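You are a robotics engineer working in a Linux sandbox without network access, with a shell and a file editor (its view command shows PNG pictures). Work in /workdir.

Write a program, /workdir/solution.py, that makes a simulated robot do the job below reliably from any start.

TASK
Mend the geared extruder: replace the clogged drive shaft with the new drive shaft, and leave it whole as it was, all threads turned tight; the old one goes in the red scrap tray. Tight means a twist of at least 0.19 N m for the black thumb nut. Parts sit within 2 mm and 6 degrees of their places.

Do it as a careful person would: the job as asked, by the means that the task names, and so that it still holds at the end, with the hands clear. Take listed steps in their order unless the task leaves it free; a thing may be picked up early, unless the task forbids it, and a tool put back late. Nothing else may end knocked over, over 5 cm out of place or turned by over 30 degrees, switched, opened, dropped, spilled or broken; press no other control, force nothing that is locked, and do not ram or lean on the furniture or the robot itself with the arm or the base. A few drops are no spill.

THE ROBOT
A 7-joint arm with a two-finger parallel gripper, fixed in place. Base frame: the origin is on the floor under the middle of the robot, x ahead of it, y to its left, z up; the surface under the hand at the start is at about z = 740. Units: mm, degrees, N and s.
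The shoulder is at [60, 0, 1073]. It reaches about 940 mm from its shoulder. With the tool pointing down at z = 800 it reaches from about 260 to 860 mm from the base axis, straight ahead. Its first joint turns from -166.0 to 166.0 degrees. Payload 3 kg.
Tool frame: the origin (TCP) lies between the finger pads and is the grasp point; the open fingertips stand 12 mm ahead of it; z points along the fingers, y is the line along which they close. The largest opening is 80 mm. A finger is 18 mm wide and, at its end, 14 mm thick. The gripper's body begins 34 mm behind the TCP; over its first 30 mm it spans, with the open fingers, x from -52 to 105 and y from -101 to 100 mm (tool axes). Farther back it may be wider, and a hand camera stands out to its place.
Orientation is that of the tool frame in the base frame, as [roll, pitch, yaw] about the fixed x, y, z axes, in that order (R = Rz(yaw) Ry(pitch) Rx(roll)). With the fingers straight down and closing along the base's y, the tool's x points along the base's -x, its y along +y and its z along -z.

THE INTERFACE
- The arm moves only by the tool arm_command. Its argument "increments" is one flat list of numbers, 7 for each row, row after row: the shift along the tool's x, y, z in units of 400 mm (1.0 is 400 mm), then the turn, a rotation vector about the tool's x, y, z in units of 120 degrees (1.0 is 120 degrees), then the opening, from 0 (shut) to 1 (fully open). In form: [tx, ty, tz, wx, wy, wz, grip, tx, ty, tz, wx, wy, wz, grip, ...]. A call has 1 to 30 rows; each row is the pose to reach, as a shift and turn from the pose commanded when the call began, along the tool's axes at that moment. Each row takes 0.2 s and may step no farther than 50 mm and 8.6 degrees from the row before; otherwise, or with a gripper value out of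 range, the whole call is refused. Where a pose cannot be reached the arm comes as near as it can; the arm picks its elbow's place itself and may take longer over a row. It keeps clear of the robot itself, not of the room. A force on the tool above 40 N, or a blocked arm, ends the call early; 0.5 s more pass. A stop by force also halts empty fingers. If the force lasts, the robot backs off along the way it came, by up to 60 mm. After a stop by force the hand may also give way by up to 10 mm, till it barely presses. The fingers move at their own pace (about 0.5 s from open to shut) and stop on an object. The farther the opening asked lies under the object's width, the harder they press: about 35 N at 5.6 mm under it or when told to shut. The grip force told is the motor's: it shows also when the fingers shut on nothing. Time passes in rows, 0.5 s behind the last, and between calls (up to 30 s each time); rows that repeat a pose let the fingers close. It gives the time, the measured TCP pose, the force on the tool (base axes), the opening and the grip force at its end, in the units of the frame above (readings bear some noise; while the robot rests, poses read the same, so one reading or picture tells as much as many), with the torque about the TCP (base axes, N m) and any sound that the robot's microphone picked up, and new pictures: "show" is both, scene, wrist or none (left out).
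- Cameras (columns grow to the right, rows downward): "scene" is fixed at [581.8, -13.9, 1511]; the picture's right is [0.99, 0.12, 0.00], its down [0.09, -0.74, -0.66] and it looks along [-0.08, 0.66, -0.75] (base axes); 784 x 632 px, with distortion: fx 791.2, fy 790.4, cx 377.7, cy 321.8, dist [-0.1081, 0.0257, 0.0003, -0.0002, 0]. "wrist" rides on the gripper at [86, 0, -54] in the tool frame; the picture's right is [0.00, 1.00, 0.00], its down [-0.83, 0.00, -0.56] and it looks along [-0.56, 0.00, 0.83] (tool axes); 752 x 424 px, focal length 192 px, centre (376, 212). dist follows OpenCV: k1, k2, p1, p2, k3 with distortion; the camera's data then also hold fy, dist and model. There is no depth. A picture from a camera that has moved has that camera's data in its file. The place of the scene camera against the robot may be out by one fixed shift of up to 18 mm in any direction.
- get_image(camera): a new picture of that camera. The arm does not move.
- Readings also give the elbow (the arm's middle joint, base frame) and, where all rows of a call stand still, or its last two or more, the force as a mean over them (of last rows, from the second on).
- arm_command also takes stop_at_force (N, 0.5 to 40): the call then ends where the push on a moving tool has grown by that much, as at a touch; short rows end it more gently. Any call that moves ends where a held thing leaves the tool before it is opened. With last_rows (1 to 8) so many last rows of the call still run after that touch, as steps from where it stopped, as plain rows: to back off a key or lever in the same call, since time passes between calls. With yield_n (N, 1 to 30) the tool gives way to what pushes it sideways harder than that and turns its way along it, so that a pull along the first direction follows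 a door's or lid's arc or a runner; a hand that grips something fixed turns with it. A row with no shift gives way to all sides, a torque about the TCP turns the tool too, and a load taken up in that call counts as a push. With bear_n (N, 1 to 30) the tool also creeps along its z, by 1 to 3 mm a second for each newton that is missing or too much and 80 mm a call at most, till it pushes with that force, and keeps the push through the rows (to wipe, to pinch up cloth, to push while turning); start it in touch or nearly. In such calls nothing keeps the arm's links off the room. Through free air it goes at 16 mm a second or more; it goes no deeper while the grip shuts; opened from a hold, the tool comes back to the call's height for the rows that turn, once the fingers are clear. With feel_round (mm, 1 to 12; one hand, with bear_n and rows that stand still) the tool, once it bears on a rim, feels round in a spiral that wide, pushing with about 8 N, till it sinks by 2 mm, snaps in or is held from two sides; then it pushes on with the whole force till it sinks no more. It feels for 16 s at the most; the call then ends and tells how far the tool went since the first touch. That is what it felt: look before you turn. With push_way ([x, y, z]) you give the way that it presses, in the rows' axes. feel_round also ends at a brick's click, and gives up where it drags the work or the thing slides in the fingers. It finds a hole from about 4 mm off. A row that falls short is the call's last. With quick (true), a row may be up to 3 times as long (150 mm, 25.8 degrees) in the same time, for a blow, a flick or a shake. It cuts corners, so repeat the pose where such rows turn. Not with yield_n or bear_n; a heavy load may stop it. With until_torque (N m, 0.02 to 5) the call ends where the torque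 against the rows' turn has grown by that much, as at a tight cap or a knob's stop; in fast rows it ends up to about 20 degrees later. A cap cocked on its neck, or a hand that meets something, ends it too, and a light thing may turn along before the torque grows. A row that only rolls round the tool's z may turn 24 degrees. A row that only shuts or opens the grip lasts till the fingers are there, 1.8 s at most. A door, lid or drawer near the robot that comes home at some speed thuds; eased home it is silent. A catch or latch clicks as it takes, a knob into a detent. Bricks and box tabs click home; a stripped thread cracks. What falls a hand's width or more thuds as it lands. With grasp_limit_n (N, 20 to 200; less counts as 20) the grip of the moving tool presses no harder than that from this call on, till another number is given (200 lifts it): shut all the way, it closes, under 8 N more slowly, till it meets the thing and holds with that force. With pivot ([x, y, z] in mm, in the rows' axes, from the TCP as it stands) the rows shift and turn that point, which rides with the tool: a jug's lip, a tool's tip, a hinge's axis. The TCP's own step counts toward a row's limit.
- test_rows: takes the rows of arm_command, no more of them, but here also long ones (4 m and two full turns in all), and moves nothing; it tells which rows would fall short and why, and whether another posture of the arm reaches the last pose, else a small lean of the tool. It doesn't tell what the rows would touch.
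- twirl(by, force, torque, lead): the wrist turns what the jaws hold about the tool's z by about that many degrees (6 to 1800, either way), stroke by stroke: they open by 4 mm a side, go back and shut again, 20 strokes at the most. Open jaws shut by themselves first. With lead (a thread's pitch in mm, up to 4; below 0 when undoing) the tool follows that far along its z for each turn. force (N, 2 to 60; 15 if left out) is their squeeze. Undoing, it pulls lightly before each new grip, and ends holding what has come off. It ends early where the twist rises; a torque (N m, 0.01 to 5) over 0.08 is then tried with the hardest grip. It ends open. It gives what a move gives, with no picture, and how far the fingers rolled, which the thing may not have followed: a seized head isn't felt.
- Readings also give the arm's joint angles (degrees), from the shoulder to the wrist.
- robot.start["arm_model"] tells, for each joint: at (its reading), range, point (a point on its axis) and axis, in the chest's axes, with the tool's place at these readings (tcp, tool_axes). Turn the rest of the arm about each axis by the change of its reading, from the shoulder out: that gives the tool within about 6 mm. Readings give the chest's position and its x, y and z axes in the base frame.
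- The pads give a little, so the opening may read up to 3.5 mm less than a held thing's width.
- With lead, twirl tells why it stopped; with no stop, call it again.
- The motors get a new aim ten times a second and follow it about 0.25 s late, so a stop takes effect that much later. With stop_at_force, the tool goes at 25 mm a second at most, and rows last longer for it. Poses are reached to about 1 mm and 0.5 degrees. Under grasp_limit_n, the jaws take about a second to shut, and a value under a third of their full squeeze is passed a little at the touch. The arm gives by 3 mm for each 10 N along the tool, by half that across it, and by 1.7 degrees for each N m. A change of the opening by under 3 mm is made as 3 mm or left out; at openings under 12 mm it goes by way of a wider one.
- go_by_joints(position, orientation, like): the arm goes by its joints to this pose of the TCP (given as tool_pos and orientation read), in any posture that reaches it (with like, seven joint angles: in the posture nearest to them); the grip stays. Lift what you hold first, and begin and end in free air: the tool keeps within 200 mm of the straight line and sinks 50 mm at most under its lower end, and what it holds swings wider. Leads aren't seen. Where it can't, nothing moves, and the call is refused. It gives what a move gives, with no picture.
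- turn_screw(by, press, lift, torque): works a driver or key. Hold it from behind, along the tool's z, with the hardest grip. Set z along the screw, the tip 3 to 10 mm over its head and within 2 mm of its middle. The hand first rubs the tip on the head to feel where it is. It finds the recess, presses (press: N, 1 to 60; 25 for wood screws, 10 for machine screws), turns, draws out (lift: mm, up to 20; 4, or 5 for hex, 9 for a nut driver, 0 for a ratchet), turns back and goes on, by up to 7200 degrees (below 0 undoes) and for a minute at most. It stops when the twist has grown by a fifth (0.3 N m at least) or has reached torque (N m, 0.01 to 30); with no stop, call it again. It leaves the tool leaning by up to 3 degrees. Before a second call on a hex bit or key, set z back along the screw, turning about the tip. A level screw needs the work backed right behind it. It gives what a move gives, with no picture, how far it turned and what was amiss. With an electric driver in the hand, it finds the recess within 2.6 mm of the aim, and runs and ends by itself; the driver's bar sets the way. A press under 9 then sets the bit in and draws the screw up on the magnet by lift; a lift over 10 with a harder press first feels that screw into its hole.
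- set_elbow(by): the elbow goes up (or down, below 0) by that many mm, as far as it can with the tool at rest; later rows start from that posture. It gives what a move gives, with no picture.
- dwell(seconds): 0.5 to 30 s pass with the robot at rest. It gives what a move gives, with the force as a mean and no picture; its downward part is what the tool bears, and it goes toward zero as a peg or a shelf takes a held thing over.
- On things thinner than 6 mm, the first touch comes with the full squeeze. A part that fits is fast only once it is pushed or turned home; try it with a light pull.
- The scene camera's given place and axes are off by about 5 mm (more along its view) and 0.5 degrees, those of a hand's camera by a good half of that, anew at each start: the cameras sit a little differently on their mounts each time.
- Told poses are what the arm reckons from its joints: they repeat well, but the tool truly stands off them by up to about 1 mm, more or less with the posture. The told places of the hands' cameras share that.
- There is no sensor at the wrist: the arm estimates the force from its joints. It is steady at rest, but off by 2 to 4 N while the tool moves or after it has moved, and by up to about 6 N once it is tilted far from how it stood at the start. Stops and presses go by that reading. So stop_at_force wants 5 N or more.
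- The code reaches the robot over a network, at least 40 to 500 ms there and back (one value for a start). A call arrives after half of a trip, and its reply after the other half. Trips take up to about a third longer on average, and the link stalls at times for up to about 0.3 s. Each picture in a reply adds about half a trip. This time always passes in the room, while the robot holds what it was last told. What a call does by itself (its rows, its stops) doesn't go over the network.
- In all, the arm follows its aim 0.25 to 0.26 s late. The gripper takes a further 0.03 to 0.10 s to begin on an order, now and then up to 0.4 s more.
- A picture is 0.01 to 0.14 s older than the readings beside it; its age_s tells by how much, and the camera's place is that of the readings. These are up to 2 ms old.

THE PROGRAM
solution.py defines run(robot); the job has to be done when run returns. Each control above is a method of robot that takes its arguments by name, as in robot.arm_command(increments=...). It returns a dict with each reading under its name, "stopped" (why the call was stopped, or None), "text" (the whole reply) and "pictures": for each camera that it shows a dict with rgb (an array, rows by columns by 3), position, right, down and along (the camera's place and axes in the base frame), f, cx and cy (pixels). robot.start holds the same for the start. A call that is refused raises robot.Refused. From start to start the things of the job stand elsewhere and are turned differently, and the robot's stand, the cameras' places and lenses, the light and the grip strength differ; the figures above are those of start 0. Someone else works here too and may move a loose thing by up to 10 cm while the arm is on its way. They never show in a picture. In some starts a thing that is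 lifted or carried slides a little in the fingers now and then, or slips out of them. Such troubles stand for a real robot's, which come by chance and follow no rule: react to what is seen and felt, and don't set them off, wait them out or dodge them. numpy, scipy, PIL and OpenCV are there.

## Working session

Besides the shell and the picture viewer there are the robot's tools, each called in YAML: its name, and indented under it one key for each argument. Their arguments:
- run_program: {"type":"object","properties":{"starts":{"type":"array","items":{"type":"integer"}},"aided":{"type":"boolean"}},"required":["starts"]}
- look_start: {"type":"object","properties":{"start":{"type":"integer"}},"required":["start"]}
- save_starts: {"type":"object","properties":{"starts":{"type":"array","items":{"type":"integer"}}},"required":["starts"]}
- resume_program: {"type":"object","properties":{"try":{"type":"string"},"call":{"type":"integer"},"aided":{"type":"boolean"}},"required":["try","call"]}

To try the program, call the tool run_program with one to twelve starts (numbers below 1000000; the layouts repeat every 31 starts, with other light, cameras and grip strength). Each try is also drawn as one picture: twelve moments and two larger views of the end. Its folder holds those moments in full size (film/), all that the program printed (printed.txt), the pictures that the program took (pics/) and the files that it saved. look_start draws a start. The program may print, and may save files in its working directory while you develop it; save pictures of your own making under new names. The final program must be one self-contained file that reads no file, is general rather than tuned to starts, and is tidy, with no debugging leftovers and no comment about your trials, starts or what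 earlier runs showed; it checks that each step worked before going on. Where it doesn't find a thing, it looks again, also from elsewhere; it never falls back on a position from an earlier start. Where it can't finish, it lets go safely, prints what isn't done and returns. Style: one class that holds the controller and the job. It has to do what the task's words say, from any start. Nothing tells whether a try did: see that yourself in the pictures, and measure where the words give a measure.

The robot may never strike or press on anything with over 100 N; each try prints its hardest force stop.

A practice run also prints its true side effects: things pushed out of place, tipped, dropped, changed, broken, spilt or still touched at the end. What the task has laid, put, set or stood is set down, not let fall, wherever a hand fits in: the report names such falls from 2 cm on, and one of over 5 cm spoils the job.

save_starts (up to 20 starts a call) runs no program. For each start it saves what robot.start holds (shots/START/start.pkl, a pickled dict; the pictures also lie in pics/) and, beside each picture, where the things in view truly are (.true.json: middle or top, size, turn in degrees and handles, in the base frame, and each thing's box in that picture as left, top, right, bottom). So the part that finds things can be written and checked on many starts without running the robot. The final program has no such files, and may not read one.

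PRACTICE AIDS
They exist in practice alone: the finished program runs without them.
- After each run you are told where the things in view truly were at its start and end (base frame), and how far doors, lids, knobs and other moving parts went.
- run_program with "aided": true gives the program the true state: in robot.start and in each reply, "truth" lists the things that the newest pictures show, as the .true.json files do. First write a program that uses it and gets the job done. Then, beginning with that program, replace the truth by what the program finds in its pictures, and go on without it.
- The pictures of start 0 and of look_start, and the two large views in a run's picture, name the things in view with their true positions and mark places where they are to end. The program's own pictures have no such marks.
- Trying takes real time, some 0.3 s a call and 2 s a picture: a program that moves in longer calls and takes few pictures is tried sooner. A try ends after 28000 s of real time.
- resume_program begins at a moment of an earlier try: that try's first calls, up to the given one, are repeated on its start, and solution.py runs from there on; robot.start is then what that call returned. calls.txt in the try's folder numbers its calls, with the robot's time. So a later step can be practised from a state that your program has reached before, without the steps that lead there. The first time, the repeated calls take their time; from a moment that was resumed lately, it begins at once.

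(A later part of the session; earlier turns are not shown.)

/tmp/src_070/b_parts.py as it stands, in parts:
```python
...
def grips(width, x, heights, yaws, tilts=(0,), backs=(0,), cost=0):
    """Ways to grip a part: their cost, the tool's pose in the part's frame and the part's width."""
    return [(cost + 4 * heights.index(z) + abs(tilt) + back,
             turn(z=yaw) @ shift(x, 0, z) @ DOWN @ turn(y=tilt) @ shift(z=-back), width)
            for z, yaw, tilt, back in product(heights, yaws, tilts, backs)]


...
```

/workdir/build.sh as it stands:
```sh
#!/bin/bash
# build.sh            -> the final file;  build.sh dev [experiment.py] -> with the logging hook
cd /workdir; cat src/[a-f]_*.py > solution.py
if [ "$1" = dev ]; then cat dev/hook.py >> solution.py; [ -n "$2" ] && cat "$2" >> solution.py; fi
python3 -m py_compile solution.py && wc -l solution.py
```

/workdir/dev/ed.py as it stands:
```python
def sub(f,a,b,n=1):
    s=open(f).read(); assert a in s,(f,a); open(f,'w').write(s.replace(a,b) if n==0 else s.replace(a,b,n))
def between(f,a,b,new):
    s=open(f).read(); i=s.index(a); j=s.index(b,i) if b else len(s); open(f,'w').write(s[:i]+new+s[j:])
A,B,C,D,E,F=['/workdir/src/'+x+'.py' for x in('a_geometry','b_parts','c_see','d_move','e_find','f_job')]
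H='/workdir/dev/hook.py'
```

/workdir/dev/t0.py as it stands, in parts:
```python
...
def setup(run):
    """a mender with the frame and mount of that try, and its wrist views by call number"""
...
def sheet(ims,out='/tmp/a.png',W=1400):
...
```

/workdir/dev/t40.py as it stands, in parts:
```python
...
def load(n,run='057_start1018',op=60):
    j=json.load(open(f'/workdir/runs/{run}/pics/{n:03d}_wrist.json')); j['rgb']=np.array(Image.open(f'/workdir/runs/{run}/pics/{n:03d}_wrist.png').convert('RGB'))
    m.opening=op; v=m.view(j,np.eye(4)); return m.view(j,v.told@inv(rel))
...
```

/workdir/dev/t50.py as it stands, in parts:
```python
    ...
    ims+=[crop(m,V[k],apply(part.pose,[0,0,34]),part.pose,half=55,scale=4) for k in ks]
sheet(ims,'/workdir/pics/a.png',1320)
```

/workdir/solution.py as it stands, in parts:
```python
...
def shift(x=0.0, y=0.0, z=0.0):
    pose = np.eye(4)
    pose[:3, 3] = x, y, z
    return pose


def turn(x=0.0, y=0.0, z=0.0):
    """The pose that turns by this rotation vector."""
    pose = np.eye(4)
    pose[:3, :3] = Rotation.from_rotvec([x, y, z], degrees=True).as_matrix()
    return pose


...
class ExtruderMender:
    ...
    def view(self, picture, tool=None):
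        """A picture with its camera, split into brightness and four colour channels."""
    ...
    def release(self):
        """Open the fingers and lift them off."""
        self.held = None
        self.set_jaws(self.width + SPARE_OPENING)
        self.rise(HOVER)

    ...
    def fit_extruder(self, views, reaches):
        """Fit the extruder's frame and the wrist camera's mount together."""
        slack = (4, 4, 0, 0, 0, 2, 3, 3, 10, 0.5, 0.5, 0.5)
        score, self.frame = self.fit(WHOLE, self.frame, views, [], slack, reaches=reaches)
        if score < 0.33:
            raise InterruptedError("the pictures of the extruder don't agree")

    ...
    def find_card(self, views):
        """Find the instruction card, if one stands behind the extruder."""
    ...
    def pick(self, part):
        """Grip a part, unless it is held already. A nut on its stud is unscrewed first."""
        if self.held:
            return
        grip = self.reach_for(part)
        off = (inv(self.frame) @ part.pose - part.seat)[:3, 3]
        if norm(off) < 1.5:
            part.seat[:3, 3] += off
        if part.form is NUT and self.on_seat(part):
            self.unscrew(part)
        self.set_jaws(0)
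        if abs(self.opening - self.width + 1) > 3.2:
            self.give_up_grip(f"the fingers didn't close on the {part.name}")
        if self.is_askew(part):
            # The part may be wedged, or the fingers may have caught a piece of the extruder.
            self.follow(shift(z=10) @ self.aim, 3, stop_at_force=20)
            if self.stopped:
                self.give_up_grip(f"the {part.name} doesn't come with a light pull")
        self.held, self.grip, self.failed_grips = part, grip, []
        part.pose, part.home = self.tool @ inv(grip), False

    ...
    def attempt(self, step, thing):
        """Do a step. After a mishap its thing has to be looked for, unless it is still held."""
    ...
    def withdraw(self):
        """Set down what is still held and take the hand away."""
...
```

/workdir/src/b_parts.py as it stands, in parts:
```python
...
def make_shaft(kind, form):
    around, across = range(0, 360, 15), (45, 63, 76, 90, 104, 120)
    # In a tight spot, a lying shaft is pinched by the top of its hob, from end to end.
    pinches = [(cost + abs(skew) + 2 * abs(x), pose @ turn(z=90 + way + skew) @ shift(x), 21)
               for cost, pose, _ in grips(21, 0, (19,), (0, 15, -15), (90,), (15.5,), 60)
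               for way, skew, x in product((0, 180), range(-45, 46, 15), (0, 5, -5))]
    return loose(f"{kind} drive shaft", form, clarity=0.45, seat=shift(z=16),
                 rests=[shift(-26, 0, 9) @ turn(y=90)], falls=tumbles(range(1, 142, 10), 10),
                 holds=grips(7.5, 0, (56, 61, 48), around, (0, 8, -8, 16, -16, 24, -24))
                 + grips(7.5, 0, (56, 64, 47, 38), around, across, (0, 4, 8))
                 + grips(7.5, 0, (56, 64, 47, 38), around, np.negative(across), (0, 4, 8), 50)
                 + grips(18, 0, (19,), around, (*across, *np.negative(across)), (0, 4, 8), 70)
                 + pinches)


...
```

run_program:
  starts: [2016,2017,2019,2020,2022,2023,2025,2026,2028,2029]

```text
start 2016: the program ran to its end; ended at 1262 s after 269 calls; force stops 0; side effects: none; picture: runs/072_start2016/film.png
truly, at the start (base frame, mm): idler bearing middle [472.0, -614.0, 775.0], turned -135.0 degrees; new drive shaft middle [353.0, -661.0, 775.0], turned -140.0 degrees; green bearing cover middle [488.0, -629.0, 791.0], turned -135.0 degrees; small white gear middle [517.0, -658.0, 807.0], turned -45.0 degrees; big white gear middle [488.0, -629.0, 808.0], turned -135.0 degrees; black thumb nut middle [532.0, -585.0, 803.0], turned -135.0 degrees; black thumb nut middle [444.0, -673.0, 803.0], turned -135.0 degrees; clogged drive shaft middle [488.0, -629.0, 790.0], turned -135.0 degrees; red scrap tray top [354.0, -785.0, 744.0], turned -135.0 degrees
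truly, at the end (base frame, mm): idler bearing middle [472.0, -614.0, 775.0], turned -135.0 degrees; new drive shaft middle [488.0, -630.0, 790.0], turned -137.0 degrees; green bearing cover middle [489.0, -630.0, 791.0], turned -135.0 degrees; small white gear middle [517.0, -658.0, 807.0], turned -41.0 degrees; big white gear middle [488.0, -630.0, 808.0], turned -136.0 degrees; black thumb nut middle [532.0, -585.0, 803.0], turned 37.0 degrees; black thumb nut middle [444.0, -673.0, 803.0], turned 6.0 degrees; clogged drive shaft middle [345.0, -779.0, 753.0], turned -135.0 degrees; red scrap tray top [354.0, -785.0, 744.0], turned -135.0 degrees; orange shaft holder middle [619.0, -520.0, 747.0], turned -135.0 degrees; leaflet middle [703.0, -744.0, 873.0], turned -142.0 degrees; red scrap tray middle [354.0, -785.0, 754.0], turned -135.0 degrees; narrow terminal block middle [718.0, -399.0, 754.0], turned -135.0 degrees; wide terminal block middle [742.0, -375.0, 754.0], turned -135.0 degrees; white thumb nut middle [799.0, -453.0, 747.0], turned -135.0 degrees; white plug holder middle [757.0, -361.0, 745.0], turned -135.0 degrees
truly, parts that move: brown pizza box inner wall turns from 90 (shut) to 0 (open) degrees: 0 at the start, 0 to 0 on the way, 0 at the end; brown pizza box wall top turns from 90 (shut) to 0 (open) degrees: -0 at the start, -0 to -0 on the way, -0 at the end; brown pizza box left front ear turns from 90 (shut) to 0 (open) degrees: -0 at the start, -0 to -0 on the way, -0 at the end; brown pizza box front wall turns from 90 (shut) to 0 (open) degrees: -0 at the start, -0 to -0 on the way, -0 at the end; brown pizza box right front ear turns from 90 (shut) to 0 (open) degrees: -0 at the start, -0 to -0 on the way, -0 at the end; brown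 pizza box left side turns from 90 (shut) to 0 (open) degrees: 0 at the start, 0 to 0 on the way, 0 at the end
The extruder is mended.

start 2017: the program ran to its end; ended at 1097 s after 258 calls; force stops 0; side effects: none; picture: runs/072_start2017/film.png
truly, at the start (base frame, mm): idler bearing middle [543.0, 543.0, 775.0], turned -45.0 degrees; new drive shaft middle [687.0, 515.0, 775.0], turned 162.0 degrees; green bearing cover middle [559.0, 559.0, 791.0], turned -45.0 degrees; small white gear middle [587.0, 587.0, 807.0], turned 45.0 degrees; big white gear middle [559.0, 559.0, 808.0], turned -45.0 degrees; black thumb nut middle [515.0, 602.0, 803.0], turned -45.0 degrees; black thumb nut middle [602.0, 515.0, 803.0], turned -45.0 degrees; clogged drive shaft middle [559.0, 559.0, 790.0], turned -45.0 degrees; red scrap tray top [714.0, 424.0, 744.0], turned -45.0 degrees
truly, at the end (base frame, mm): idler bearing middle [543.0, 543.0, 775.0], turned -45.0 degrees; new drive shaft middle [559.0, 559.0, 790.0], turned 133.0 degrees; green bearing cover middle [559.0, 559.0, 791.0], turned -45.0 degrees; small white gear middle [587.0, 587.0, 807.0], turned 45.0 degrees; big white gear middle [559.0, 559.0, 808.0], turned -46.0 degrees; black thumb nut middle [515.0, 602.0, 803.0], turned 95.0 degrees; black thumb nut middle [602.0, 515.0, 803.0], turned 98.0 degrees; clogged drive shaft middle [708.0, 418.0, 753.0], turned -45.0 degrees; red scrap tray top [715.0, 425.0, 744.0], turned -45.0 degrees; orange shaft holder middle [449.0, 689.0, 747.0], turned -45.0 degrees; red scrap tray middle [715.0, 425.0, 754.0], turned -45.0 degrees; leaflet middle [706.0, 824.0, 873.0], turned -59.0 degrees; narrow terminal block middle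 [328.0, 789.0, 754.0], turned -45.0 degrees; wide terminal block middle [304.0, 813.0, 754.0], turned -45.0 degrees; white thumb nut middle [382.0, 870.0, 747.0], turned -45.0 degrees; white plug holder middle [290.0, 827.0, 745.0], turned -45.0 degrees
truly, parts that move: brown pizza box inner wall turns from 90 (shut) to 0 (open) degrees: 0 at the start, 0 to 0 on the way, 0 at the end; brown pizza box wall top turns from 90 (shut) to 0 (open) degrees: -0 at the start, -0 to -0 on the way, -0 at the end; brown pizza box left front ear turns from 90 (shut) to 0 (open) degrees: -0 at the start, -0 to -0 on the way, -0 at the end; brown pizza box front wall turns from 90 (shut) to 0 (open) degrees: -0 at the start, -0 to -0 on the way, -0 at the end; brown pizza box right front ear turns from 90 (shut) to 0 (open) degrees: -0 at the start, -0 to -0 on the way, -0 at the end
Mishap: the big gear slipped out of the fingers.
The extruder is mended.

start 2019: the program ran to its end; ended at 1153 s after 259 calls; force stops 0; side effects: none; picture: runs/072_start2019/film.png
truly, at the start (base frame, mm): idler bearing middle [578.0, 508.0, 775.0], turned -45.0 degrees; new drive shaft middle [445.0, 523.0, 775.0], turned 12.0 degrees; green bearing cover middle [594.0, 523.0, 791.0], turned -45.0 degrees; small white gear middle [623.0, 552.0, 807.0], turned 45.0 degrees; big white gear middle [594.0, 523.0, 808.0], turned -45.0 degrees; black thumb nut middle [550.0, 567.0, 803.0], turned -45.0 degrees; black thumb nut middle [638.0, 479.0, 803.0], turned -45.0 degrees; clogged drive shaft middle [594.0, 523.0, 790.0], turned -45.0 degrees; red scrap tray top [717.0, 428.0, 744.0], turned 153.0 degrees
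truly, at the end (base frame, mm): idler bearing middle [578.0, 508.0, 775.0], turned -45.0 degrees; new drive shaft middle [594.0, 523.0, 790.0], turned 14.0 degrees; green bearing cover middle [595.0, 523.0, 791.0], turned -45.0 degrees; small white gear middle [623.0, 552.0, 807.0], turned 45.0 degrees; big white gear middle [594.0, 523.0, 808.0], turned -44.0 degrees; black thumb nut middle [550.0, 567.0, 803.0], turned -119.0 degrees; black thumb nut middle [638.0, 479.0, 803.0], turned 97.0 degrees; clogged drive shaft middle [715.0, 422.0, 753.0], turned -27.0 degrees; red scrap tray top [717.0, 428.0, 744.0], turned 153.0 degrees; red scrap tray middle [717.0, 428.0, 754.0], turned 153.0 degrees; orange shaft holder middle [484.0, 654.0, 747.0], turned -45.0 degrees; leaflet middle [725.0, 739.0, 873.0], turned -54.0 degrees; narrow terminal block middle [363.0, 754.0, 754.0], turned -45.0 degrees; wide terminal block middle [339.0, 778.0, 754.0], turned -45.0 degrees; white thumb nut middle [417.0, 834.0, 747.0], turned -45.0 degrees; white plug holder middle [325.0, 792.0, 745.0], turned -45.0 degrees
truly, parts that move: brown pizza box inner wall turns from 90 (shut) to 0 (open) degrees: 0 at the start, 0 to 0 on the way, 0 at the end; brown pizza box wall top turns from 90 (shut) to 0 (open) degrees: -0 at the start, -0 to -0 on the way, -0 at the end; brown pizza box left front ear turns from 90 (shut) to 0 (open) degrees: -0 at the start, -0 to -0 on the way, -0 at the end; brown pizza box front wall turns from 90 (shut) to 0 (open) degrees: -0 at the start, -0 to -0 on the way, -0 at the end; brown pizza box right front ear turns from 90 (shut) to 0 (open) degrees: -0 at the start, -0 to -0 on the way, -0 at the end
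The extruder is mended.

start 2020: the program ran to its end; ended at 770 s after 199 calls; force stops 0; side effects: none; picture: runs/072_start2020/film.png
truly, at the start (base frame, mm): idler bearing middle [50.0, 668.0, 775.0], turned 0.0 degrees; new drive shaft middle [174.0, 739.0, 775.0], turned 55.0 degrees; green bearing cover middle [50.0, 690.0, 791.0], turned 0.0 degrees; small white gear middle [50.0, 731.0, 807.0], turned 90.0 degrees; big white gear middle [50.0, 690.0, 808.0], turned 0.0 degrees; black thumb nut middle [-12.0, 690.0, 803.0], turned 0.0 degrees; black thumb nut middle [112.0, 690.0, 803.0], turned 0.0 degrees; clogged drive shaft middle [50.0, 690.0, 790.0], turned 0.0 degrees; red scrap tray top [255.0, 705.0, 744.0], turned 0.0 degrees; brown pizza box right front ear middle [484.0, 504.0, 741.0], turned to -0.0 degrees (shut 90.0, open 0.0); brown pizza box inner wall middle [430.0, 610.0, 741.0], turned to 0.0 degrees (shut 90.0, open 0.0); brown pizza box wall top middle [457.0, 610.0, 741.0], turned to -0.0 degrees (shut 90.0, open 0.0); brown pizza box front wall middle [485.0, 610.0, 741.0], turned to -0.0 degrees (shut 90.0, open 0.0); red scrap tray middle [255.0, 705.0, 754.0], turned 0.0 degrees; brown pizza box right side middle [597.0, 504.0, 741.0], turned to 0.0 degrees (shut 90.0, open 0.0); brown pizza box left front ear middle [484.0, 716.0, 741.0], turned to -0.0 degrees (shut 90.0, open 0.0)
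truly, at the end (base frame, mm): idler bearing middle [50.0, 668.0, 775.0], turned 0.0 degrees; new drive shaft middle [148.0, 840.0, 749.0], turned 94.0 degrees; green bearing cover middle [50.0, 556.0, 745.0], turned 0.0 degrees; small white gear middle [50.0, 731.0, 807.0], turned 90.0 degrees; big white gear middle [52.0, 481.0, 752.0], turned -1.0 degrees; black thumb nut middle [-89.0, 585.0, 747.0], turned -178.0 degrees; black thumb nut middle [191.0, 586.0, 747.0], turned -159.0 degrees; clogged drive shaft middle [257.0, 700.0, 753.0], turned 0.0 degrees; red scrap tray top [255.0, 705.0, 744.0], turned 0.0 degrees; leaflet middle [98.0, 957.0, 873.0], turned -2.0 degrees; red scrap tray middle [255.0, 705.0, 754.0], turned 0.0 degrees; brown pizza box left front ear middle [484.0, 716.0, 741.0], turned to -0.0 degrees (shut 90.0, open 0.0); orange shaft holder middle [-120.0, 705.0, 747.0], turned 0.0 degrees; brown pizza box inner wall middle [430.0, 610.0, 741.0], turned to 0.0 degrees (shut 90.0, open 0.0); brown pizza box wall top middle [457.0, 610.0, 741.0], turned to -0.0 degrees (shut 90.0, open 0.0); red printed pulley middle [540.0, 810.0, 748.0], turned 0.0 degrees
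truly, parts that move: brown pizza box right front ear turns from 90 (shut) to 0 (open) degrees: -0 at the start, -0 to -0 on the way, -0 at the end; brown pizza box inner wall turns from 90 (shut) to 0 (open) degrees: 0 at the start, 0 to 0 on the way, 0 at the end; brown pizza box wall top turns from 90 (shut) to 0 (open) degrees: -0 at the start, -0 to -0 on the way, -0 at the end; brown pizza box front wall turns from 90 (shut) to 0 (open) degrees: -0 at the start, -0 to -0 on the way, -0 at the end; brown pizza box right side turns from 90 (shut) to 0 (open) degrees: 0 at the start, 0 to 0 on the way, 0 at the end; brown pizza box left front ear turns from 90 (shut) to 0 (open) degrees: -0 at the start, -0 to -0 on the way, -0 at the end
Mishap: the new drive shaft slipped out of the fingers.
Mishap: the new drive shaft slipped out of the fingers.
Mishap: the fingers didn't close on the new drive shaft.
Mishap: the fingers didn't close on the new drive shaft.
Mishap: the fingers didn't close on the new drive shaft.
Mishap: no pose of the hand is both in reach and clear.
Mishap: no pose of the hand is both in reach and clear.
Mishap: no pose of the hand is both in reach and clear.
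Giving up: too many mishaps with the new drive shaft. Not done: set aside the new drive shaft; fit the new drive shaft; fit the bearing cover; fit the left thumb nut; tighten the left thumb nut; fit the right thumb nut; tighten the right thumb nut; fit the big gear.

start 2022: the program ran to its end; ended at 1063 s after 249 calls; force stops 0; side effects: none; picture: runs/072_start2022/film.png
truly, at the start (base frame, mm): idler bearing middle [150.0, 718.0, 775.0], turned 0.0 degrees; new drive shaft middle [182.0, 592.0, 775.0], turned 177.0 degrees; green bearing cover middle [150.0, 740.0, 791.0], turned 0.0 degrees; small white gear middle [150.0, 781.0, 807.0], turned 90.0 degrees; big white gear middle [150.0, 740.0, 808.0], turned 0.0 degrees; black thumb nut middle [88.0, 740.0, 803.0], turned 0.0 degrees; black thumb nut middle [212.0, 740.0, 803.0], turned 0.0 degrees; clogged drive shaft middle [150.0, 740.0, 790.0], turned 0.0 degrees; red scrap tray top [355.0, 755.0, 744.0], turned 0.0 degrees
truly, at the end (base frame, mm): idler bearing middle [150.0, 718.0, 775.0], turned 0.0 degrees; new drive shaft middle [150.0, 740.0, 790.0], turned 179.0 degrees; green bearing cover middle [150.0, 740.0, 791.0], turned 0.0 degrees; small white gear middle [150.0, 781.0, 807.0], turned 90.0 degrees; big white gear middle [150.0, 740.0, 808.0], turned 0.0 degrees; black thumb nut middle [88.0, 740.0, 803.0], turned 111.0 degrees; black thumb nut middle [212.0, 740.0, 803.0], turned 140.0 degrees; clogged drive shaft middle [355.0, 745.0, 753.0], turned -1.0 degrees; red scrap tray top [355.0, 756.0, 744.0], turned 0.0 degrees; leaflet middle [191.0, 974.0, 873.0], turned -6.0 degrees; orange shaft holder middle [-20.0, 755.0, 747.0], turned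 0.0 degrees; red scrap tray middle [355.0, 756.0, 754.0], turned 0.0 degrees; narrow terminal block middle [-176.0, 740.0, 754.0], turned 0.0 degrees; wide terminal block middle [-210.0, 740.0, 754.0], turned 0.0 degrees; white thumb nut middle [-195.0, 835.0, 747.0], turned 0.0 degrees; white plug holder middle [-230.0, 740.0, 745.0], turned 0.0 degrees
truly, parts that move: brown pizza box inner wall turns from 90 (shut) to 0 (open) degrees: 0 at the start, 0 to 0 on the way, 0 at the end; brown pizza box wall top turns from 90 (shut) to 0 (open) degrees: -0 at the start, -0 to -0 on the way, -0 at the end; brown pizza box right front ear turns from 90 (shut) to 0 (open) degrees: -0 at the start, -0 to -0 on the way, -0 at the end; brown pizza box left front ear turns from 90 (shut) to 0 (open) degrees: -0 at the start, -0 to -0 on the way, -0 at the end; brown pizza box front wall turns from 90 (shut) to 0 (open) degrees: -0 at the start, -0 to -0 on the way, -0 at the end
The extruder is mended.

start 2023: the program ran to its end; ended at 1103 s after 276 calls; force stops 0; side effects: none; picture: runs/072_start2023/film.png
truly, at the start (base frame, mm): idler bearing middle [100.0, 668.0, 775.0], turned 0.0 degrees; new drive shaft middle [177.0, 781.0, 775.0], turned -68.0 degrees; green bearing cover middle [100.0, 690.0, 791.0], turned 0.0 degrees; small white gear middle [100.0, 731.0, 807.0], turned 90.0 degrees; big white gear middle [100.0, 690.0, 808.0], turned 0.0 degrees; black thumb nut middle [38.0, 690.0, 803.0], turned 0.0 degrees; black thumb nut middle [162.0, 690.0, 803.0], turned 0.0 degrees; clogged drive shaft middle [100.0, 690.0, 790.0], turned 0.0 degrees; red scrap tray top [305.0, 705.0, 744.0], turned 0.0 degrees
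truly, at the end (base frame, mm): idler bearing middle [100.0, 668.0, 775.0], turned 0.0 degrees; new drive shaft middle [100.0, 690.0, 790.0], turned -62.0 degrees; green bearing cover middle [100.0, 691.0, 791.0], turned 0.0 degrees; small white gear middle [100.0, 731.0, 807.0], turned 90.0 degrees; big white gear middle [100.0, 690.0, 808.0], turned -1.0 degrees; black thumb nut middle [38.0, 690.0, 803.0], turned 143.0 degrees; black thumb nut middle [162.0, 690.0, 803.0], turned 173.0 degrees; clogged drive shaft middle [303.0, 704.0, 753.0], turned 0.0 degrees; red scrap tray top [305.0, 705.0, 744.0], turned 0.0 degrees; orange shaft holder middle [-70.0, 705.0, 747.0], turned 0.0 degrees; leaflet middle [139.0, 949.0, 873.0], turned 9.0 degrees; red scrap tray middle [305.0, 705.0, 754.0], turned 0.0 degrees; narrow terminal block middle [-226.0, 690.0, 754.0], turned 0.0 degrees; wide terminal block middle [-260.0, 690.0, 754.0], turned 0.0 degrees; white thumb nut middle [-245.0, 785.0, 747.0], turned 0.0 degrees; white plug holder middle [-280.0, 690.0, 745.0], turned 0.0 degrees
truly, parts that move: brown pizza box inner wall turns from 90 (shut) to 0 (open) degrees: 0 at the start, 0 to 0 on the way, 0 at the end; brown pizza box wall top turns from 90 (shut) to 0 (open) degrees: -0 at the start, -0 to -0 on the way, -0 at the end; brown pizza box left front ear turns from 90 (shut) to 0 (open) degrees: -0 at the start, -0 to -0 on the way, -0 at the end; brown pizza box front wall turns from 90 (shut) to 0 (open) degrees: -0 at the start, -0 to -0 on the way, -0 at the end; brown pizza box right front ear turns from 90 (shut) to 0 (open) degrees: -0 at the start, -0 to -0 on the way, -0 at the end
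Mishap: the bearing cover isn't where it was last seen.
The extruder is mended.

start 2025: the program ran to its end; ended at 1233 s after 267 calls; force stops 0; side effects: none; picture: runs/072_start2025/film.png
truly, at the start (base frame, mm): idler bearing middle [508.0, 578.0, 775.0], turned -45.0 degrees; new drive shaft middle [361.0, 603.0, 775.0], turned -103.0 degrees; green bearing cover middle [523.0, 594.0, 791.0], turned -45.0 degrees; small white gear middle [552.0, 623.0, 807.0], turned 45.0 degrees; big white gear middle [523.0, 594.0, 808.0], turned -45.0 degrees; black thumb nut middle [479.0, 638.0, 803.0], turned -45.0 degrees; black thumb nut middle [567.0, 550.0, 803.0], turned -45.0 degrees; clogged drive shaft middle [523.0, 594.0, 790.0], turned -45.0 degrees; red scrap tray top [679.0, 460.0, 744.0], turned -45.0 degrees
truly, at the end (base frame, mm): idler bearing middle [508.0, 578.0, 775.0], turned -45.0 degrees; new drive shaft middle [523.0, 594.0, 790.0], turned -109.0 degrees; green bearing cover middle [524.0, 594.0, 791.0], turned -45.0 degrees; small white gear middle [552.0, 623.0, 807.0], turned 45.0 degrees; big white gear middle [523.0, 594.0, 808.0], turned -45.0 degrees; black thumb nut middle [479.0, 638.0, 803.0], turned -145.0 degrees; black thumb nut middle [567.0, 550.0, 803.0], turned 95.0 degrees; clogged drive shaft middle [670.0, 452.0, 753.0], turned -46.0 degrees; red scrap tray top [679.0, 460.0, 744.0], turned -45.0 degrees; orange shaft holder middle [414.0, 725.0, 747.0], turned -45.0 degrees; leaflet middle [717.0, 760.0, 873.0], turned -39.0 degrees; red scrap tray middle [679.0, 460.0, 754.0], turned -45.0 degrees; narrow terminal block middle [293.0, 824.0, 754.0], turned -45.0 degrees; wide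 terminal block middle [269.0, 849.0, 754.0], turned -45.0 degrees; white thumb nut middle [346.0, 905.0, 747.0], turned -45.0 degrees; white plug holder middle [255.0, 863.0, 745.0], turned -45.0 degrees
truly, parts that move: brown pizza box inner wall turns from 90 (shut) to 0 (open) degrees: 0 at the start, 0 to 0 on the way, 0 at the end; brown pizza box wall top turns from 90 (shut) to 0 (open) degrees: -0 at the start, -0 to -0 on the way, -0 at the end; brown pizza box right front ear turns from 90 (shut) to 0 (open) degrees: -0 at the start, -0 to -0 on the way, -0 at the end; brown pizza box left front ear turns from 90 (shut) to 0 (open) degrees: -0 at the start, -0 to -0 on the way, -0 at the end; brown pizza box front wall turns from 90 (shut) to 0 (open) degrees: -0 at the start, -0 to -0 on the way, -0 at the end
The extruder is mended.

start 2026: the program ran to its end; ended at 1210 s after 273 calls; force stops 0; side effects: none; picture: runs/072_start2026/film.png
truly, at the start (base frame, mm): idler bearing middle [0.0, 668.0, 775.0], turned 0.0 degrees; new drive shaft middle [26.0, 523.0, 775.0], turned 91.0 degrees; green bearing cover middle [0.0, 690.0, 791.0], turned 0.0 degrees; small white gear middle [0.0, 731.0, 807.0], turned 90.0 degrees; big white gear middle [0.0, 690.0, 808.0], turned 0.0 degrees; black thumb nut middle [-62.0, 690.0, 803.0], turned 0.0 degrees; black thumb nut middle [62.0, 690.0, 803.0], turned 0.0 degrees; clogged drive shaft middle [0.0, 690.0, 790.0], turned 0.0 degrees; red scrap tray top [205.0, 705.0, 744.0], turned 0.0 degrees; orange shaft holder middle [-170.0, 705.0, 747.0], turned 0.0 degrees; narrow terminal block middle [-326.0, 690.0, 754.0], turned 0.0 degrees; wide terminal block middle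 [-360.0, 690.0, 754.0], turned 0.0 degrees; white plug holder middle [-380.0, 690.0, 745.0], turned 0.0 degrees; blue fuse middle [-398.0, 690.0, 753.0], turned 0.0 degrees
truly, at the end (base frame, mm): idler bearing middle [0.0, 668.0, 775.0], turned 0.0 degrees; new drive shaft middle [0.0, 690.0, 790.0], turned 57.0 degrees; green bearing cover middle [0.0, 690.0, 791.0], turned 0.0 degrees; small white gear middle [0.0, 731.0, 807.0], turned 96.0 degrees; big white gear middle [0.0, 690.0, 808.0], turned -3.0 degrees; black thumb nut middle [-62.0, 690.0, 803.0], turned 107.0 degrees; black thumb nut middle [62.0, 690.0, 803.0], turned 168.0 degrees; clogged drive shaft middle [206.0, 695.0, 753.0], turned 0.0 degrees; red scrap tray top [205.0, 705.0, 744.0], turned 0.0 degrees; orange shaft holder middle [-170.0, 705.0, 747.0], turned 0.0 degrees; red scrap tray middle [205.0, 705.0, 754.0], turned 0.0 degrees; leaflet middle [-94.0, 975.0, 873.0], turned 5.0 degrees; narrow terminal block middle [-326.0, 690.0, 754.0], turned 0.0 degrees; wide terminal block middle [-360.0, 690.0, 754.0], turned 0.0 degrees; white thumb nut middle [-345.0, 785.0, 747.0], turned 0.0 degrees; white plug holder middle [-380.0, 690.0, 745.0], turned 0.0 degrees
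truly, parts that move: brown pizza box inner wall turns from 90 (shut) to 0 (open) degrees: 0 at the start, 0 to 0 on the way, 0 at the end; brown pizza box wall top turns from 90 (shut) to 0 (open) degrees: -0 at the start, -0 to -0 on the way, -0 at the end; brown pizza box left front ear turns from 90 (shut) to 0 (open) degrees: -0 at the start, -0 to -0 on the way, -0 at the end; brown pizza box front wall turns from 90 (shut) to 0 (open) degrees: -0 at the start, -0 to -0 on the way, -0 at the end; brown pizza box left side turns from 90 (shut) to 0 (open) degrees: 0 at the start, 0 to 0 on the way, 0 at the end; brown pizza box right front ear turns from 90 (shut) to 0 (open) degrees: -0 at the start, -0 to -0 on the way, -0 at the end
The extruder is mended.

start 2028: the program ran to its end; ended at 1141 s after 274 calls; force stops 0; side effects: none; picture: runs/072_start2028/film.png
truly, at the start (base frame, mm): idler bearing middle [50.0, 618.0, 775.0], turned 0.0 degrees; new drive shaft middle [56.0, 803.0, 775.0], turned 23.0 degrees; green bearing cover middle [50.0, 640.0, 791.0], turned 0.0 degrees; small white gear middle [50.0, 681.0, 807.0], turned 90.0 degrees; big white gear middle [50.0, 640.0, 808.0], turned 0.0 degrees; black thumb nut middle [-12.0, 640.0, 803.0], turned 0.0 degrees; black thumb nut middle [112.0, 640.0, 803.0], turned 0.0 degrees; clogged drive shaft middle [50.0, 640.0, 790.0], turned 0.0 degrees; red scrap tray top [255.0, 655.0, 744.0], turned 0.0 degrees; narrow terminal block middle [-276.0, 640.0, 754.0], turned 0.0 degrees; wide terminal block middle [-310.0, 640.0, 754.0], turned 0.0 degrees; blue fuse middle [-348.0, 640.0, 753.0], turned 0.0 degrees; white plug holder middle [-330.0, 640.0, 745.0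], turned 0.0 degrees
truly, at the end (base frame, mm): idler bearing middle [50.0, 618.0, 775.0], turned 0.0 degrees; new drive shaft middle [50.0, 640.0, 790.0], turned 0.0 degrees; green bearing cover middle [50.0, 641.0, 791.0], turned 0.0 degrees; small white gear middle [50.0, 681.0, 807.0], turned 90.0 degrees; big white gear middle [50.0, 640.0, 808.0], turned 1.0 degrees; black thumb nut middle [-12.0, 640.0, 803.0], turned 139.0 degrees; black thumb nut middle [112.0, 640.0, 803.0], turned 170.0 degrees; clogged drive shaft middle [255.0, 645.0, 753.0], turned 0.0 degrees; red scrap tray top [255.0, 655.0, 744.0], turned 0.0 degrees; orange shaft holder middle [-120.0, 655.0, 747.0], turned 0.0 degrees; red scrap tray middle [255.0, 655.0, 754.0], turned 0.0 degrees; leaflet middle [19.0, 945.0, 873.0], turned -4.0 degrees; narrow terminal block middle [-276.0, 640.0, 754.0], turned 0.0 degrees; wide terminal block middle [-310.0, 640.0, 754.0], turned 0.0 degrees; white thumb nut middle [-295.0, 735.0, 747.0], turned 0.0 degrees; white plug holder middle [-330.0, 640.0, 745.0], turned 0.0 degrees
truly, parts that move: brown pizza box inner wall turns from 90 (shut) to 0 (open) degrees: 0 at the start, 0 to 0 on the way, 0 at the end; brown pizza box wall top turns from 90 (shut) to 0 (open) degrees: -0 at the start, -0 to -0 on the way, -0 at the end; brown pizza box left front ear turns from 90 (shut) to 0 (open) degrees: -0 at the start, -0 to -0 on the way, -0 at the end; brown pizza box front wall turns from 90 (shut) to 0 (open) degrees: -0 at the start, -0 to -0 on the way, -0 at the end; brown pizza box right front ear turns from 90 (shut) to 0 (open) degrees: -0 at the start, -0 to -0 on the way, -0 at the end; brown pizza box left side turns from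 90 (shut) to 0 (open) degrees: 0 at the start, 0 to 0 on the way, 0 at the end
The extruder is mended.

start 2029: the program ran to its end; ended at 1117 s after 253 calls; force stops 0; side effects: none; picture: runs/072_start2029/film.png
truly, at the start (base frame, mm): idler bearing middle [100.0, 668.0, 775.0], turned 0.0 degrees; new drive shaft middle [44.0, 582.0, 775.0], turned 32.0 degrees; green bearing cover middle [100.0, 690.0, 791.0], turned 0.0 degrees; small white gear middle [100.0, 731.0, 807.0], turned 90.0 degrees; big white gear middle [100.0, 690.0, 808.0], turned 0.0 degrees; black thumb nut middle [38.0, 690.0, 803.0], turned 0.0 degrees; black thumb nut middle [162.0, 690.0, 803.0], turned 0.0 degrees; clogged drive shaft middle [100.0, 690.0, 790.0], turned 0.0 degrees; red scrap tray top [305.0, 705.0, 744.0], turned 0.0 degrees; orange shaft holder middle [-70.0, 705.0, 747.0], turned 0.0 degrees
truly, at the end (base frame, mm): idler bearing middle [100.0, 668.0, 775.0], turned 0.0 degrees; new drive shaft middle [100.0, 690.0, 790.0], turned -1.0 degrees; green bearing cover middle [100.0, 690.0, 791.0], turned 1.0 degrees; small white gear middle [100.0, 731.0, 807.0], turned 90.0 degrees; big white gear middle [100.0, 690.0, 808.0], turned -1.0 degrees; black thumb nut middle [38.0, 690.0, 803.0], turned 171.0 degrees; black thumb nut middle [162.0, 690.0, 803.0], turned 170.0 degrees; clogged drive shaft middle [305.0, 698.0, 753.0], turned -1.0 degrees; red scrap tray top [305.0, 705.0, 744.0], turned 0.0 degrees; orange shaft holder middle [-70.0, 705.0, 747.0], turned 0.0 degrees; red scrap tray middle [305.0, 705.0, 754.0], turned 0.0 degrees; leaflet middle [125.0, 994.0, 873.0], turned -8.0 degrees; narrow terminal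 block middle [-226.0, 690.0, 754.0], turned 0.0 degrees; wide terminal block middle [-260.0, 690.0, 754.0], turned 0.0 degrees; white thumb nut middle [-245.0, 785.0, 747.0], turned 0.0 degrees; white plug holder middle [-280.0, 690.0, 745.0], turned 0.0 degrees
truly, parts that move: brown pizza box inner wall turns from 90 (shut) to 0 (open) degrees: 0 at the start, 0 to 0 on the way, 0 at the end; brown pizza box wall top turns from 90 (shut) to 0 (open) degrees: -0 at the start, -0 to -0 on the way, -0 at the end; brown pizza box left front ear turns from 90 (shut) to 0 (open) degrees: -0 at the start, -0 to -0 on the way, -0 at the end; brown pizza box right front ear turns from 90 (shut) to 0 (open) degrees: -0 at the start, -0 to -0 on the way, -0 at the end; brown pizza box front wall turns from 90 (shut) to 0 (open) degrees: -0 at the start, -0 to -0 on the way, -0 at the end
The extruder is mended.
```

```bash
cd /workdir
cd runs/072_start2020; sed -n '118,200p' calls.txt | awk '{printf "%s:%s%s ", $1, int($2), ($4=="get_image"?"I":"")}'; echo; ls pics | grep png | tail -32 | tr '\n' ' '; cat pics/$(ls pics | grep json | tail -1) | head -c 600
```

```text
118:567I 119:572 120:572I 121:576 122:576I 123:591 124:593 125:593I 126:594 127:598 128:600 129:602 130:605 131:606 132:609 133:609I 134:614 135:615I 136:618 137:618I 138:627 139:629 140:629I 141:631 142:634 143:636 144:637 145:639 146:640 147:644 148:644I 149:649 150:650I 151:653 152:653I 153:660 154:662 155:662I 156:664 157:667 158:669 159:670 160:671 161:673 162:677 163:677I 164:682 165:683I 166:686 167:686I 168:693 169:695 170:695I 171:697 172:700 173:702 174:703 175:705 176:706 177:709 178:710I 179:715 180:715I 181:719 182:719I 183:728 184:728I 185:730 186:735 187:735I 188:739 189:740 190:740I 191:750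 192:750I 193:752 194:757 195:757I 196:760 197:762 198:762I 199:770 
106_wrist.png 114_wrist.png 116_wrist.png 125_wrist.png 127_wrist.png 129_wrist.png 132_wrist.png 141_wrist.png 143_wrist.png 145_wrist.png 149_wrist.png 157_wrist.png 159_wrist.png 161_wrist.png 165_wrist.png 173_wrist.png 175_wrist.png 177_wrist.png 181_wrist.png 189_wrist.png 191_wrist.png 193_wrist.png 196_wrist.png 205_wrist.png 207_wrist.png 209_wrist.png 211_wrist.png 215_wrist.png 218_wrist.png 220_wrist.png 223_wrist.png 226_wrist.png {"position": [183.1, 714.7, 900.5], "right": [-1.0, 0.0043, 0.0029], "down": [0.005, 0.655, 0.7556], "along": [0.0013, 0.7556, -0.655], "f": 191.5, "cx": 376.0, "cy": 212.0, "age_s": 0.029}
```

```bash
cd /workdir/dev; cat > t54.py <<'E'
from t0 import *
d='/workdir/runs/072_start2020/pics/'; ims=[]
for n in (141,145,149,157,161,165,173,177,181,193,196,211):
    j=json.load(open(f'{d}{n}_wrist.json')); im=cv2.imread(f'{d}{n}_wrist.png')[...,::-1]
    p=np.array([148,830,749.])-j['position']; u=np.array([p@j['right'],p@j['down']])/(p@j['along'])*j['f']+(376,212)
    lo=np.clip(u.astype(int)-(70,60),0,(752-140,424-120)); c=cv2.resize(im[lo[1]:lo[1]+120,lo[0]:lo[0]+140],None,fx=2.2,fy=2.2,interpolation=cv2.INTER_CUBIC).copy()
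    cv2.putText(c,str(n),(3,16),0,.6,(255,0,255),2); ims.append(c); print(n,np.array(j['position'])-(50,690,740),np.round(j['along'],2))
sheet(ims,'/workdir/pics/a.png',1240)
E
python3 t54.py
```

```text
141 [112.6 -17.6 183.9] [-0.53  0.2  -0.82]
145 [ 31.2 -73.5 184.1] [ 0.    0.56 -0.83]
149 [125.8 138.8 114.6] [-0.42 -0.41 -0.81]
157 [152.4  37.7 183.7] [-0.53  0.19 -0.83]
161 [ 71.1 -18.9 184.1] [ 0.01  0.56 -0.83]
165 [89.9 47.3 90.2] [ 0.15  0.74 -0.65]
173 [209.1  50.6 184.6] [-0.53  0.19 -0.83]
177 [127.8  42.9 159.5] [ 0.    0.76 -0.65]
181 [88.8 45.4 89.2] [ 0.18  0.73 -0.65]
193 [129.8  46.2 160.2] [ 0.01  0.76 -0.65]
196 [114.5  44.4  92. ] [ 0.02  0.75 -0.66]
211 [214.3  62.4 183.9] [-0.53  0.2  -0.83]
```

View /workdir/pics/a.png

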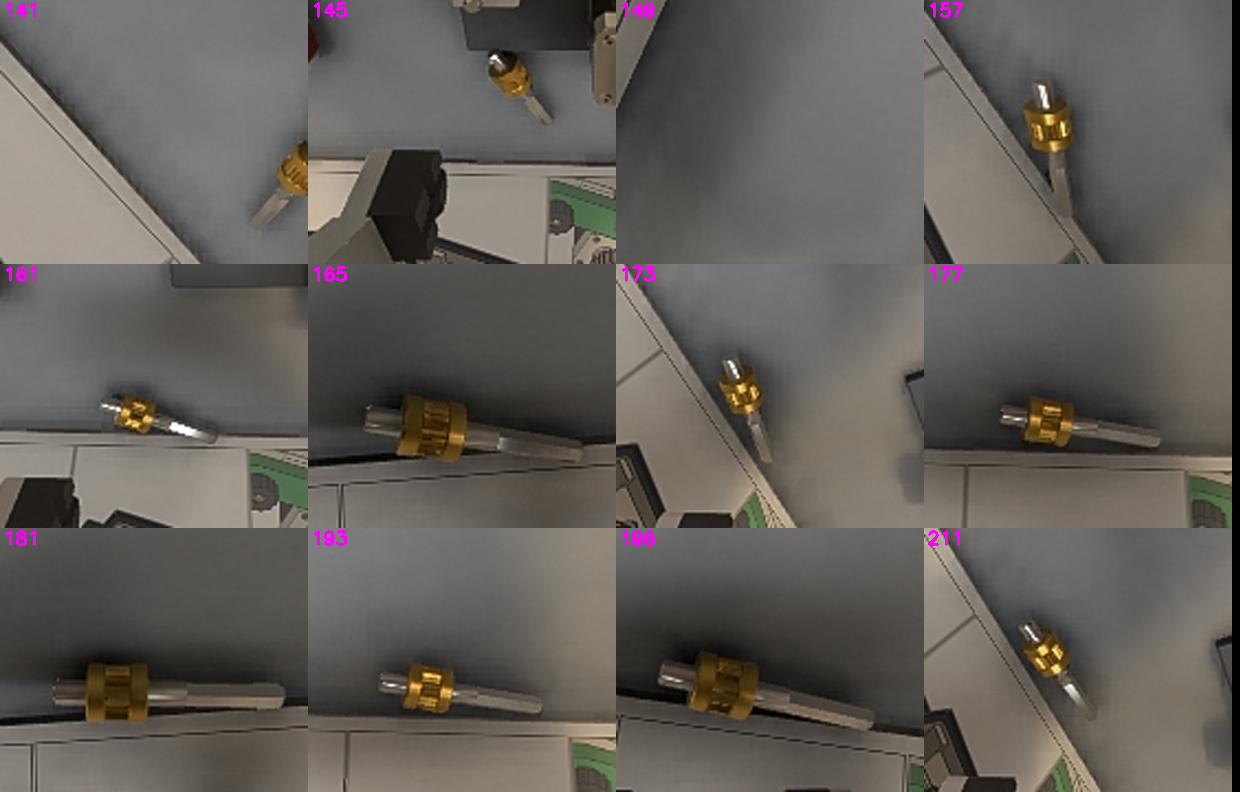

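```bash
cd /workdir/dev; cat > t55.py <<'E'
# rebuild the state of an unlogged try from its pictures; writes resume_exp.py
from t0 import *
d='/workdir/runs/072_start2020/pics/'
m,_=setup('066_start1104'); m.mount=np.zeros(6); m.frame=shift(50,690,740); m.held=None
c=np.eye(4); c[:3]=np.transpose([(0,1,0),(-.829,0,-.559),(-.559,0,.829),(86,0,-54)])
views=[]
for f in sorted(glob.glob(d+'*_wrist.json'))[:6]:
    j=json.load(open(f)); j['rgb']=cv2.imread(f[:-4]+'png')[...,::-1]; v=m.view(j); m.opening=80; views.append(m.view(j,v.told@inv(c))); print(f[-14:],j['position'])
views=[v for v in views if v.told[2,3]<1000 and norm(v.told[:2,3]-(50,690))<260][:4]
m.fit_extruder(views,(10,6,4,2.5)); m.fit_extruder(views,(6,4,2.5,1.5)); m.find_card(views[1:])
print(m.frame[:3,3],m.mount,(inv(m.frame)@m.card.pose)[:3,3])
F=m.frame; at=lambda x,y,yaw=0: (shift(x,y,740)@turn(z=yaw)).tolist()
things=[(at(130,830),True,False),(at(50,556),False,False),(at(-89,585),False,False),(at(191,586),False,False),(at(52,481),False,False),
        ((shift(257,666,753)@turn(x=-90)).tolist(),False,False),(at(255,705),False,False),(m.card.pose.tolist(),False,False)]
open('resume_exp.py','w').write(f'''

def EXPERIMENT(m, r):
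    print('opening at the start', m.opening, r.start['tool_pos'], r.start['orientation'], r.start['contact_force'])
    m.frame, m.mount = np.array({F.tolist()}), np.array({m.mount.tolist()})
    for t, (pose, t.lost, t.home) in zip(m.things, {things!r}): t.pose = np.array(pose)
    m.width = 21; m.release()
    try:
        for _ in range(30):
            steps = m.steps()
            if m.new.home: print('RECOVERED, mishaps', m.new.mishaps); break
            m.attempt(*steps[0][1:])
    except RuntimeError as e: print('FAILED', e)
    m.withdraw()
''')
E
python3 t55.py; python3 - <<'E'
from ed import *
sub(F,'if abs(self.opening - self.width + 1) > 3.2:','if not -5.5 < self.opening - self.width < 2.5:')
E
cd ..; ./build.sh dev dev/resume_exp.py
```

```text
000_wrist.json [248.7, 449.7, 1102.9]
004_wrist.json [44.8, 433.9, 983.8]
007_wrist.json [-13.0, 690.7, 918.8]
011_wrist.json [118.3, 689.8, 918.2]
014_wrist.json [52.3, 631.1, 918.4]
022_wrist.json [51.2, 604.9, 910.6]
[ 51.14 690.33 740.  ] [ 0.58 -0.75  5.3  -0.04  0.1   0.07] [ 35.69 175.08   0.  ]
1445 solution.py
```

resume_program:
  try: "072_start2020"
  call: 158
  aided: true

```text
start 2020: the program ran to its end; ended at 851 s after 66 calls; force stops 0; side effects: none; picture: runs/073_start2020/film.png
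truly, at the start (base frame, mm): idler bearing middle [50.0, 668.0, 775.0], turned 0.0 degrees; new drive shaft middle [174.0, 739.0, 775.0], turned 55.0 degrees; green bearing cover middle [50.0, 690.0, 791.0], turned 0.0 degrees; small white gear middle [50.0, 731.0, 807.0], turned 90.0 degrees; big white gear middle [50.0, 690.0, 808.0], turned 0.0 degrees; black thumb nut middle [-12.0, 690.0, 803.0], turned 0.0 degrees; black thumb nut middle [112.0, 690.0, 803.0], turned 0.0 degrees; clogged drive shaft middle [50.0, 690.0, 790.0], turned 0.0 degrees; red scrap tray top [255.0, 705.0, 744.0], turned 0.0 degrees; brown pizza box right front ear middle [484.0, 504.0, 741.0], turned to -0.0 degrees (shut 90.0, open 0.0); brown pizza box inner wall middle [430.0, 610.0, 741.0], turned to 0.0 degrees (shut 90.0, open 0.0); brown pizza box wall top middle [457.0, 610.0, 741.0], turned to -0.0 degrees (shut 90.0, open 0.0); brown pizza box front wall middle [485.0, 610.0, 741.0], turned to -0.0 degrees (shut 90.0, open 0.0); red scrap tray middle [255.0, 705.0, 754.0], turned 0.0 degrees; brown pizza box right side middle [597.0, 504.0, 741.0], turned to 0.0 degrees (shut 90.0, open 0.0); brown pizza box left front ear middle [484.0, 716.0, 741.0], turned to -0.0 degrees (shut 90.0, open 0.0)
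truly, at the end (base frame, mm): idler bearing middle [50.0, 668.0, 775.0], turned 0.0 degrees; new drive shaft middle [146.0, 843.0, 749.0], turned 81.0 degrees; green bearing cover middle [50.0, 556.0, 745.0], turned 0.0 degrees; small white gear middle [50.0, 731.0, 807.0], turned 90.0 degrees; big white gear middle [52.0, 481.0, 752.0], turned -1.0 degrees; black thumb nut middle [-89.0, 585.0, 747.0], turned -178.0 degrees; black thumb nut middle [191.0, 586.0, 747.0], turned -159.0 degrees; clogged drive shaft middle [257.0, 700.0, 753.0], turned 0.0 degrees; red scrap tray top [255.0, 705.0, 744.0], turned 0.0 degrees; leaflet middle [98.0, 957.0, 873.0], turned -2.0 degrees; red scrap tray middle [255.0, 705.0, 754.0], turned 0.0 degrees; orange shaft holder middle [-120.0, 705.0, 747.0], turned 0.0 degrees; brown pizza box left front ear middle [484.0, 716.0, 741.0], turned to -0.0 degrees (shut 90.0, open 0.0); brown pizza box inner wall middle [430.0, 610.0, 741.0], turned to 0.0 degrees (shut 90.0, open 0.0); red printed pulley middle [540.0, 810.0, 748.0], turned 0.0 degrees; brown pizza box wall top middle [457.0, 610.0, 741.0], turned to -0.0 degrees (shut 90.0, open 0.0)
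truly, parts that move: brown pizza box right front ear turns from 90 (shut) to 0 (open) degrees: -0 at the start, -0 to -0 on the way, -0 at the end; brown pizza box inner wall turns from 90 (shut) to 0 (open) degrees: 0 at the start, 0 to 0 on the way, 0 at the end; brown pizza box wall top turns from 90 (shut) to 0 (open) degrees: -0 at the start, -0 to -0 on the way, -0 at the end; brown pizza box front wall turns from 90 (shut) to 0 (open) degrees: -0 at the start, -0 to -0 on the way, -0 at the end; brown pizza box right side turns from 90 (shut) to 0 (open) degrees: 0 at the start, 0 to 0 on the way, 0 at the end; brown pizza box left front ear turns from 90 (shut) to 0 (open) degrees: -0 at the start, -0 to -0 on the way, -0 at the end
opening at the start 16.7 [159.1, 829.0, 763.8] [-178.0, 15.1, -101.5] [0.1, -0.5, 4.1]
FAILED too many mishaps with the new drive shaft
t 850.7 calls 66 cpu 57
```

```bash
cd /workdir; dev/lq 073_start2020 0 50
```

```text
0 SAY opening at the start 16.7 [159.1, 829.0, 763.8] [-178.0, 15.1, -101.5] [0.1, -0.5, 4.1]
9 SPOT new drive shaft 0.52 [128.5 146.4 11. ] lean 93.0 err [0. 0.1 0.2] tilt 90
9 SAY no pose of the hand is both in reach and clear.
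17 SPOT new drive shaft 0.48 [129.3 146.2 11.6] lean 92.7 err [ 0.8 -0.3 1. ] tilt 90
17 SAY no pose of the hand is both in reach and clear.
25 SPOT new drive shaft 0.5 [129.1 146.7 10.4] lean 90.6 err [ 0.4 -0.5 1.1] tilt 90
25 SAY no pose of the hand is both in reach and clear.
33 SPOT new drive shaft 0.52 [129.2 146.8 10.5] lean 90.9 err [ 0.5 -0.3 1. ] tilt 90
33 SAY no pose of the hand is both in reach and clear.
41 SPOT new drive shaft 0.51 [129.3 146.6 10.7] lean 92.2 err [ 0.7 -0. 0.4] tilt 90
41 SAY no pose of the hand is both in reach and clear.
49 SPOT new drive shaft 0.5 [129.5 146.1 11.6] lean 92.4 err [ 0.9 -0.4 1.1] tilt 90
49 SAY no pose of the hand is both in reach and clear.
57 SPOT new drive shaft 0.53 [129.2 146.8 10.8] lean 91.7 err [ 0.6 -0.2 0.8] tilt 90
57 SAY no pose of the hand is both in reach and clear.
65 SPOT new drive shaft 0.5 [129.3 146.9 10.7] lean 91.2 err [ 0.6 -0.1 0.9] tilt 90
65 SAY no pose of the hand is both in reach and clear.
65 SAY FAILED too many mishaps with the new drive shaft
66 SAY t 850.7 calls 66 cpu 57
```

```bash
cd /workdir/dev; python3 - <<'E'
from ed import *
sub(B,'grips(21, 0, (19,), (0, 15, -15), (90,), (15.5,), 60)','grips(21, 0, (19,), range(-30, 31, 15), (90,), (15.5,), 60)')
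E
cd ..; ./build.sh dev dev/resume_exp.py
```

```text
1445 solution.py
```

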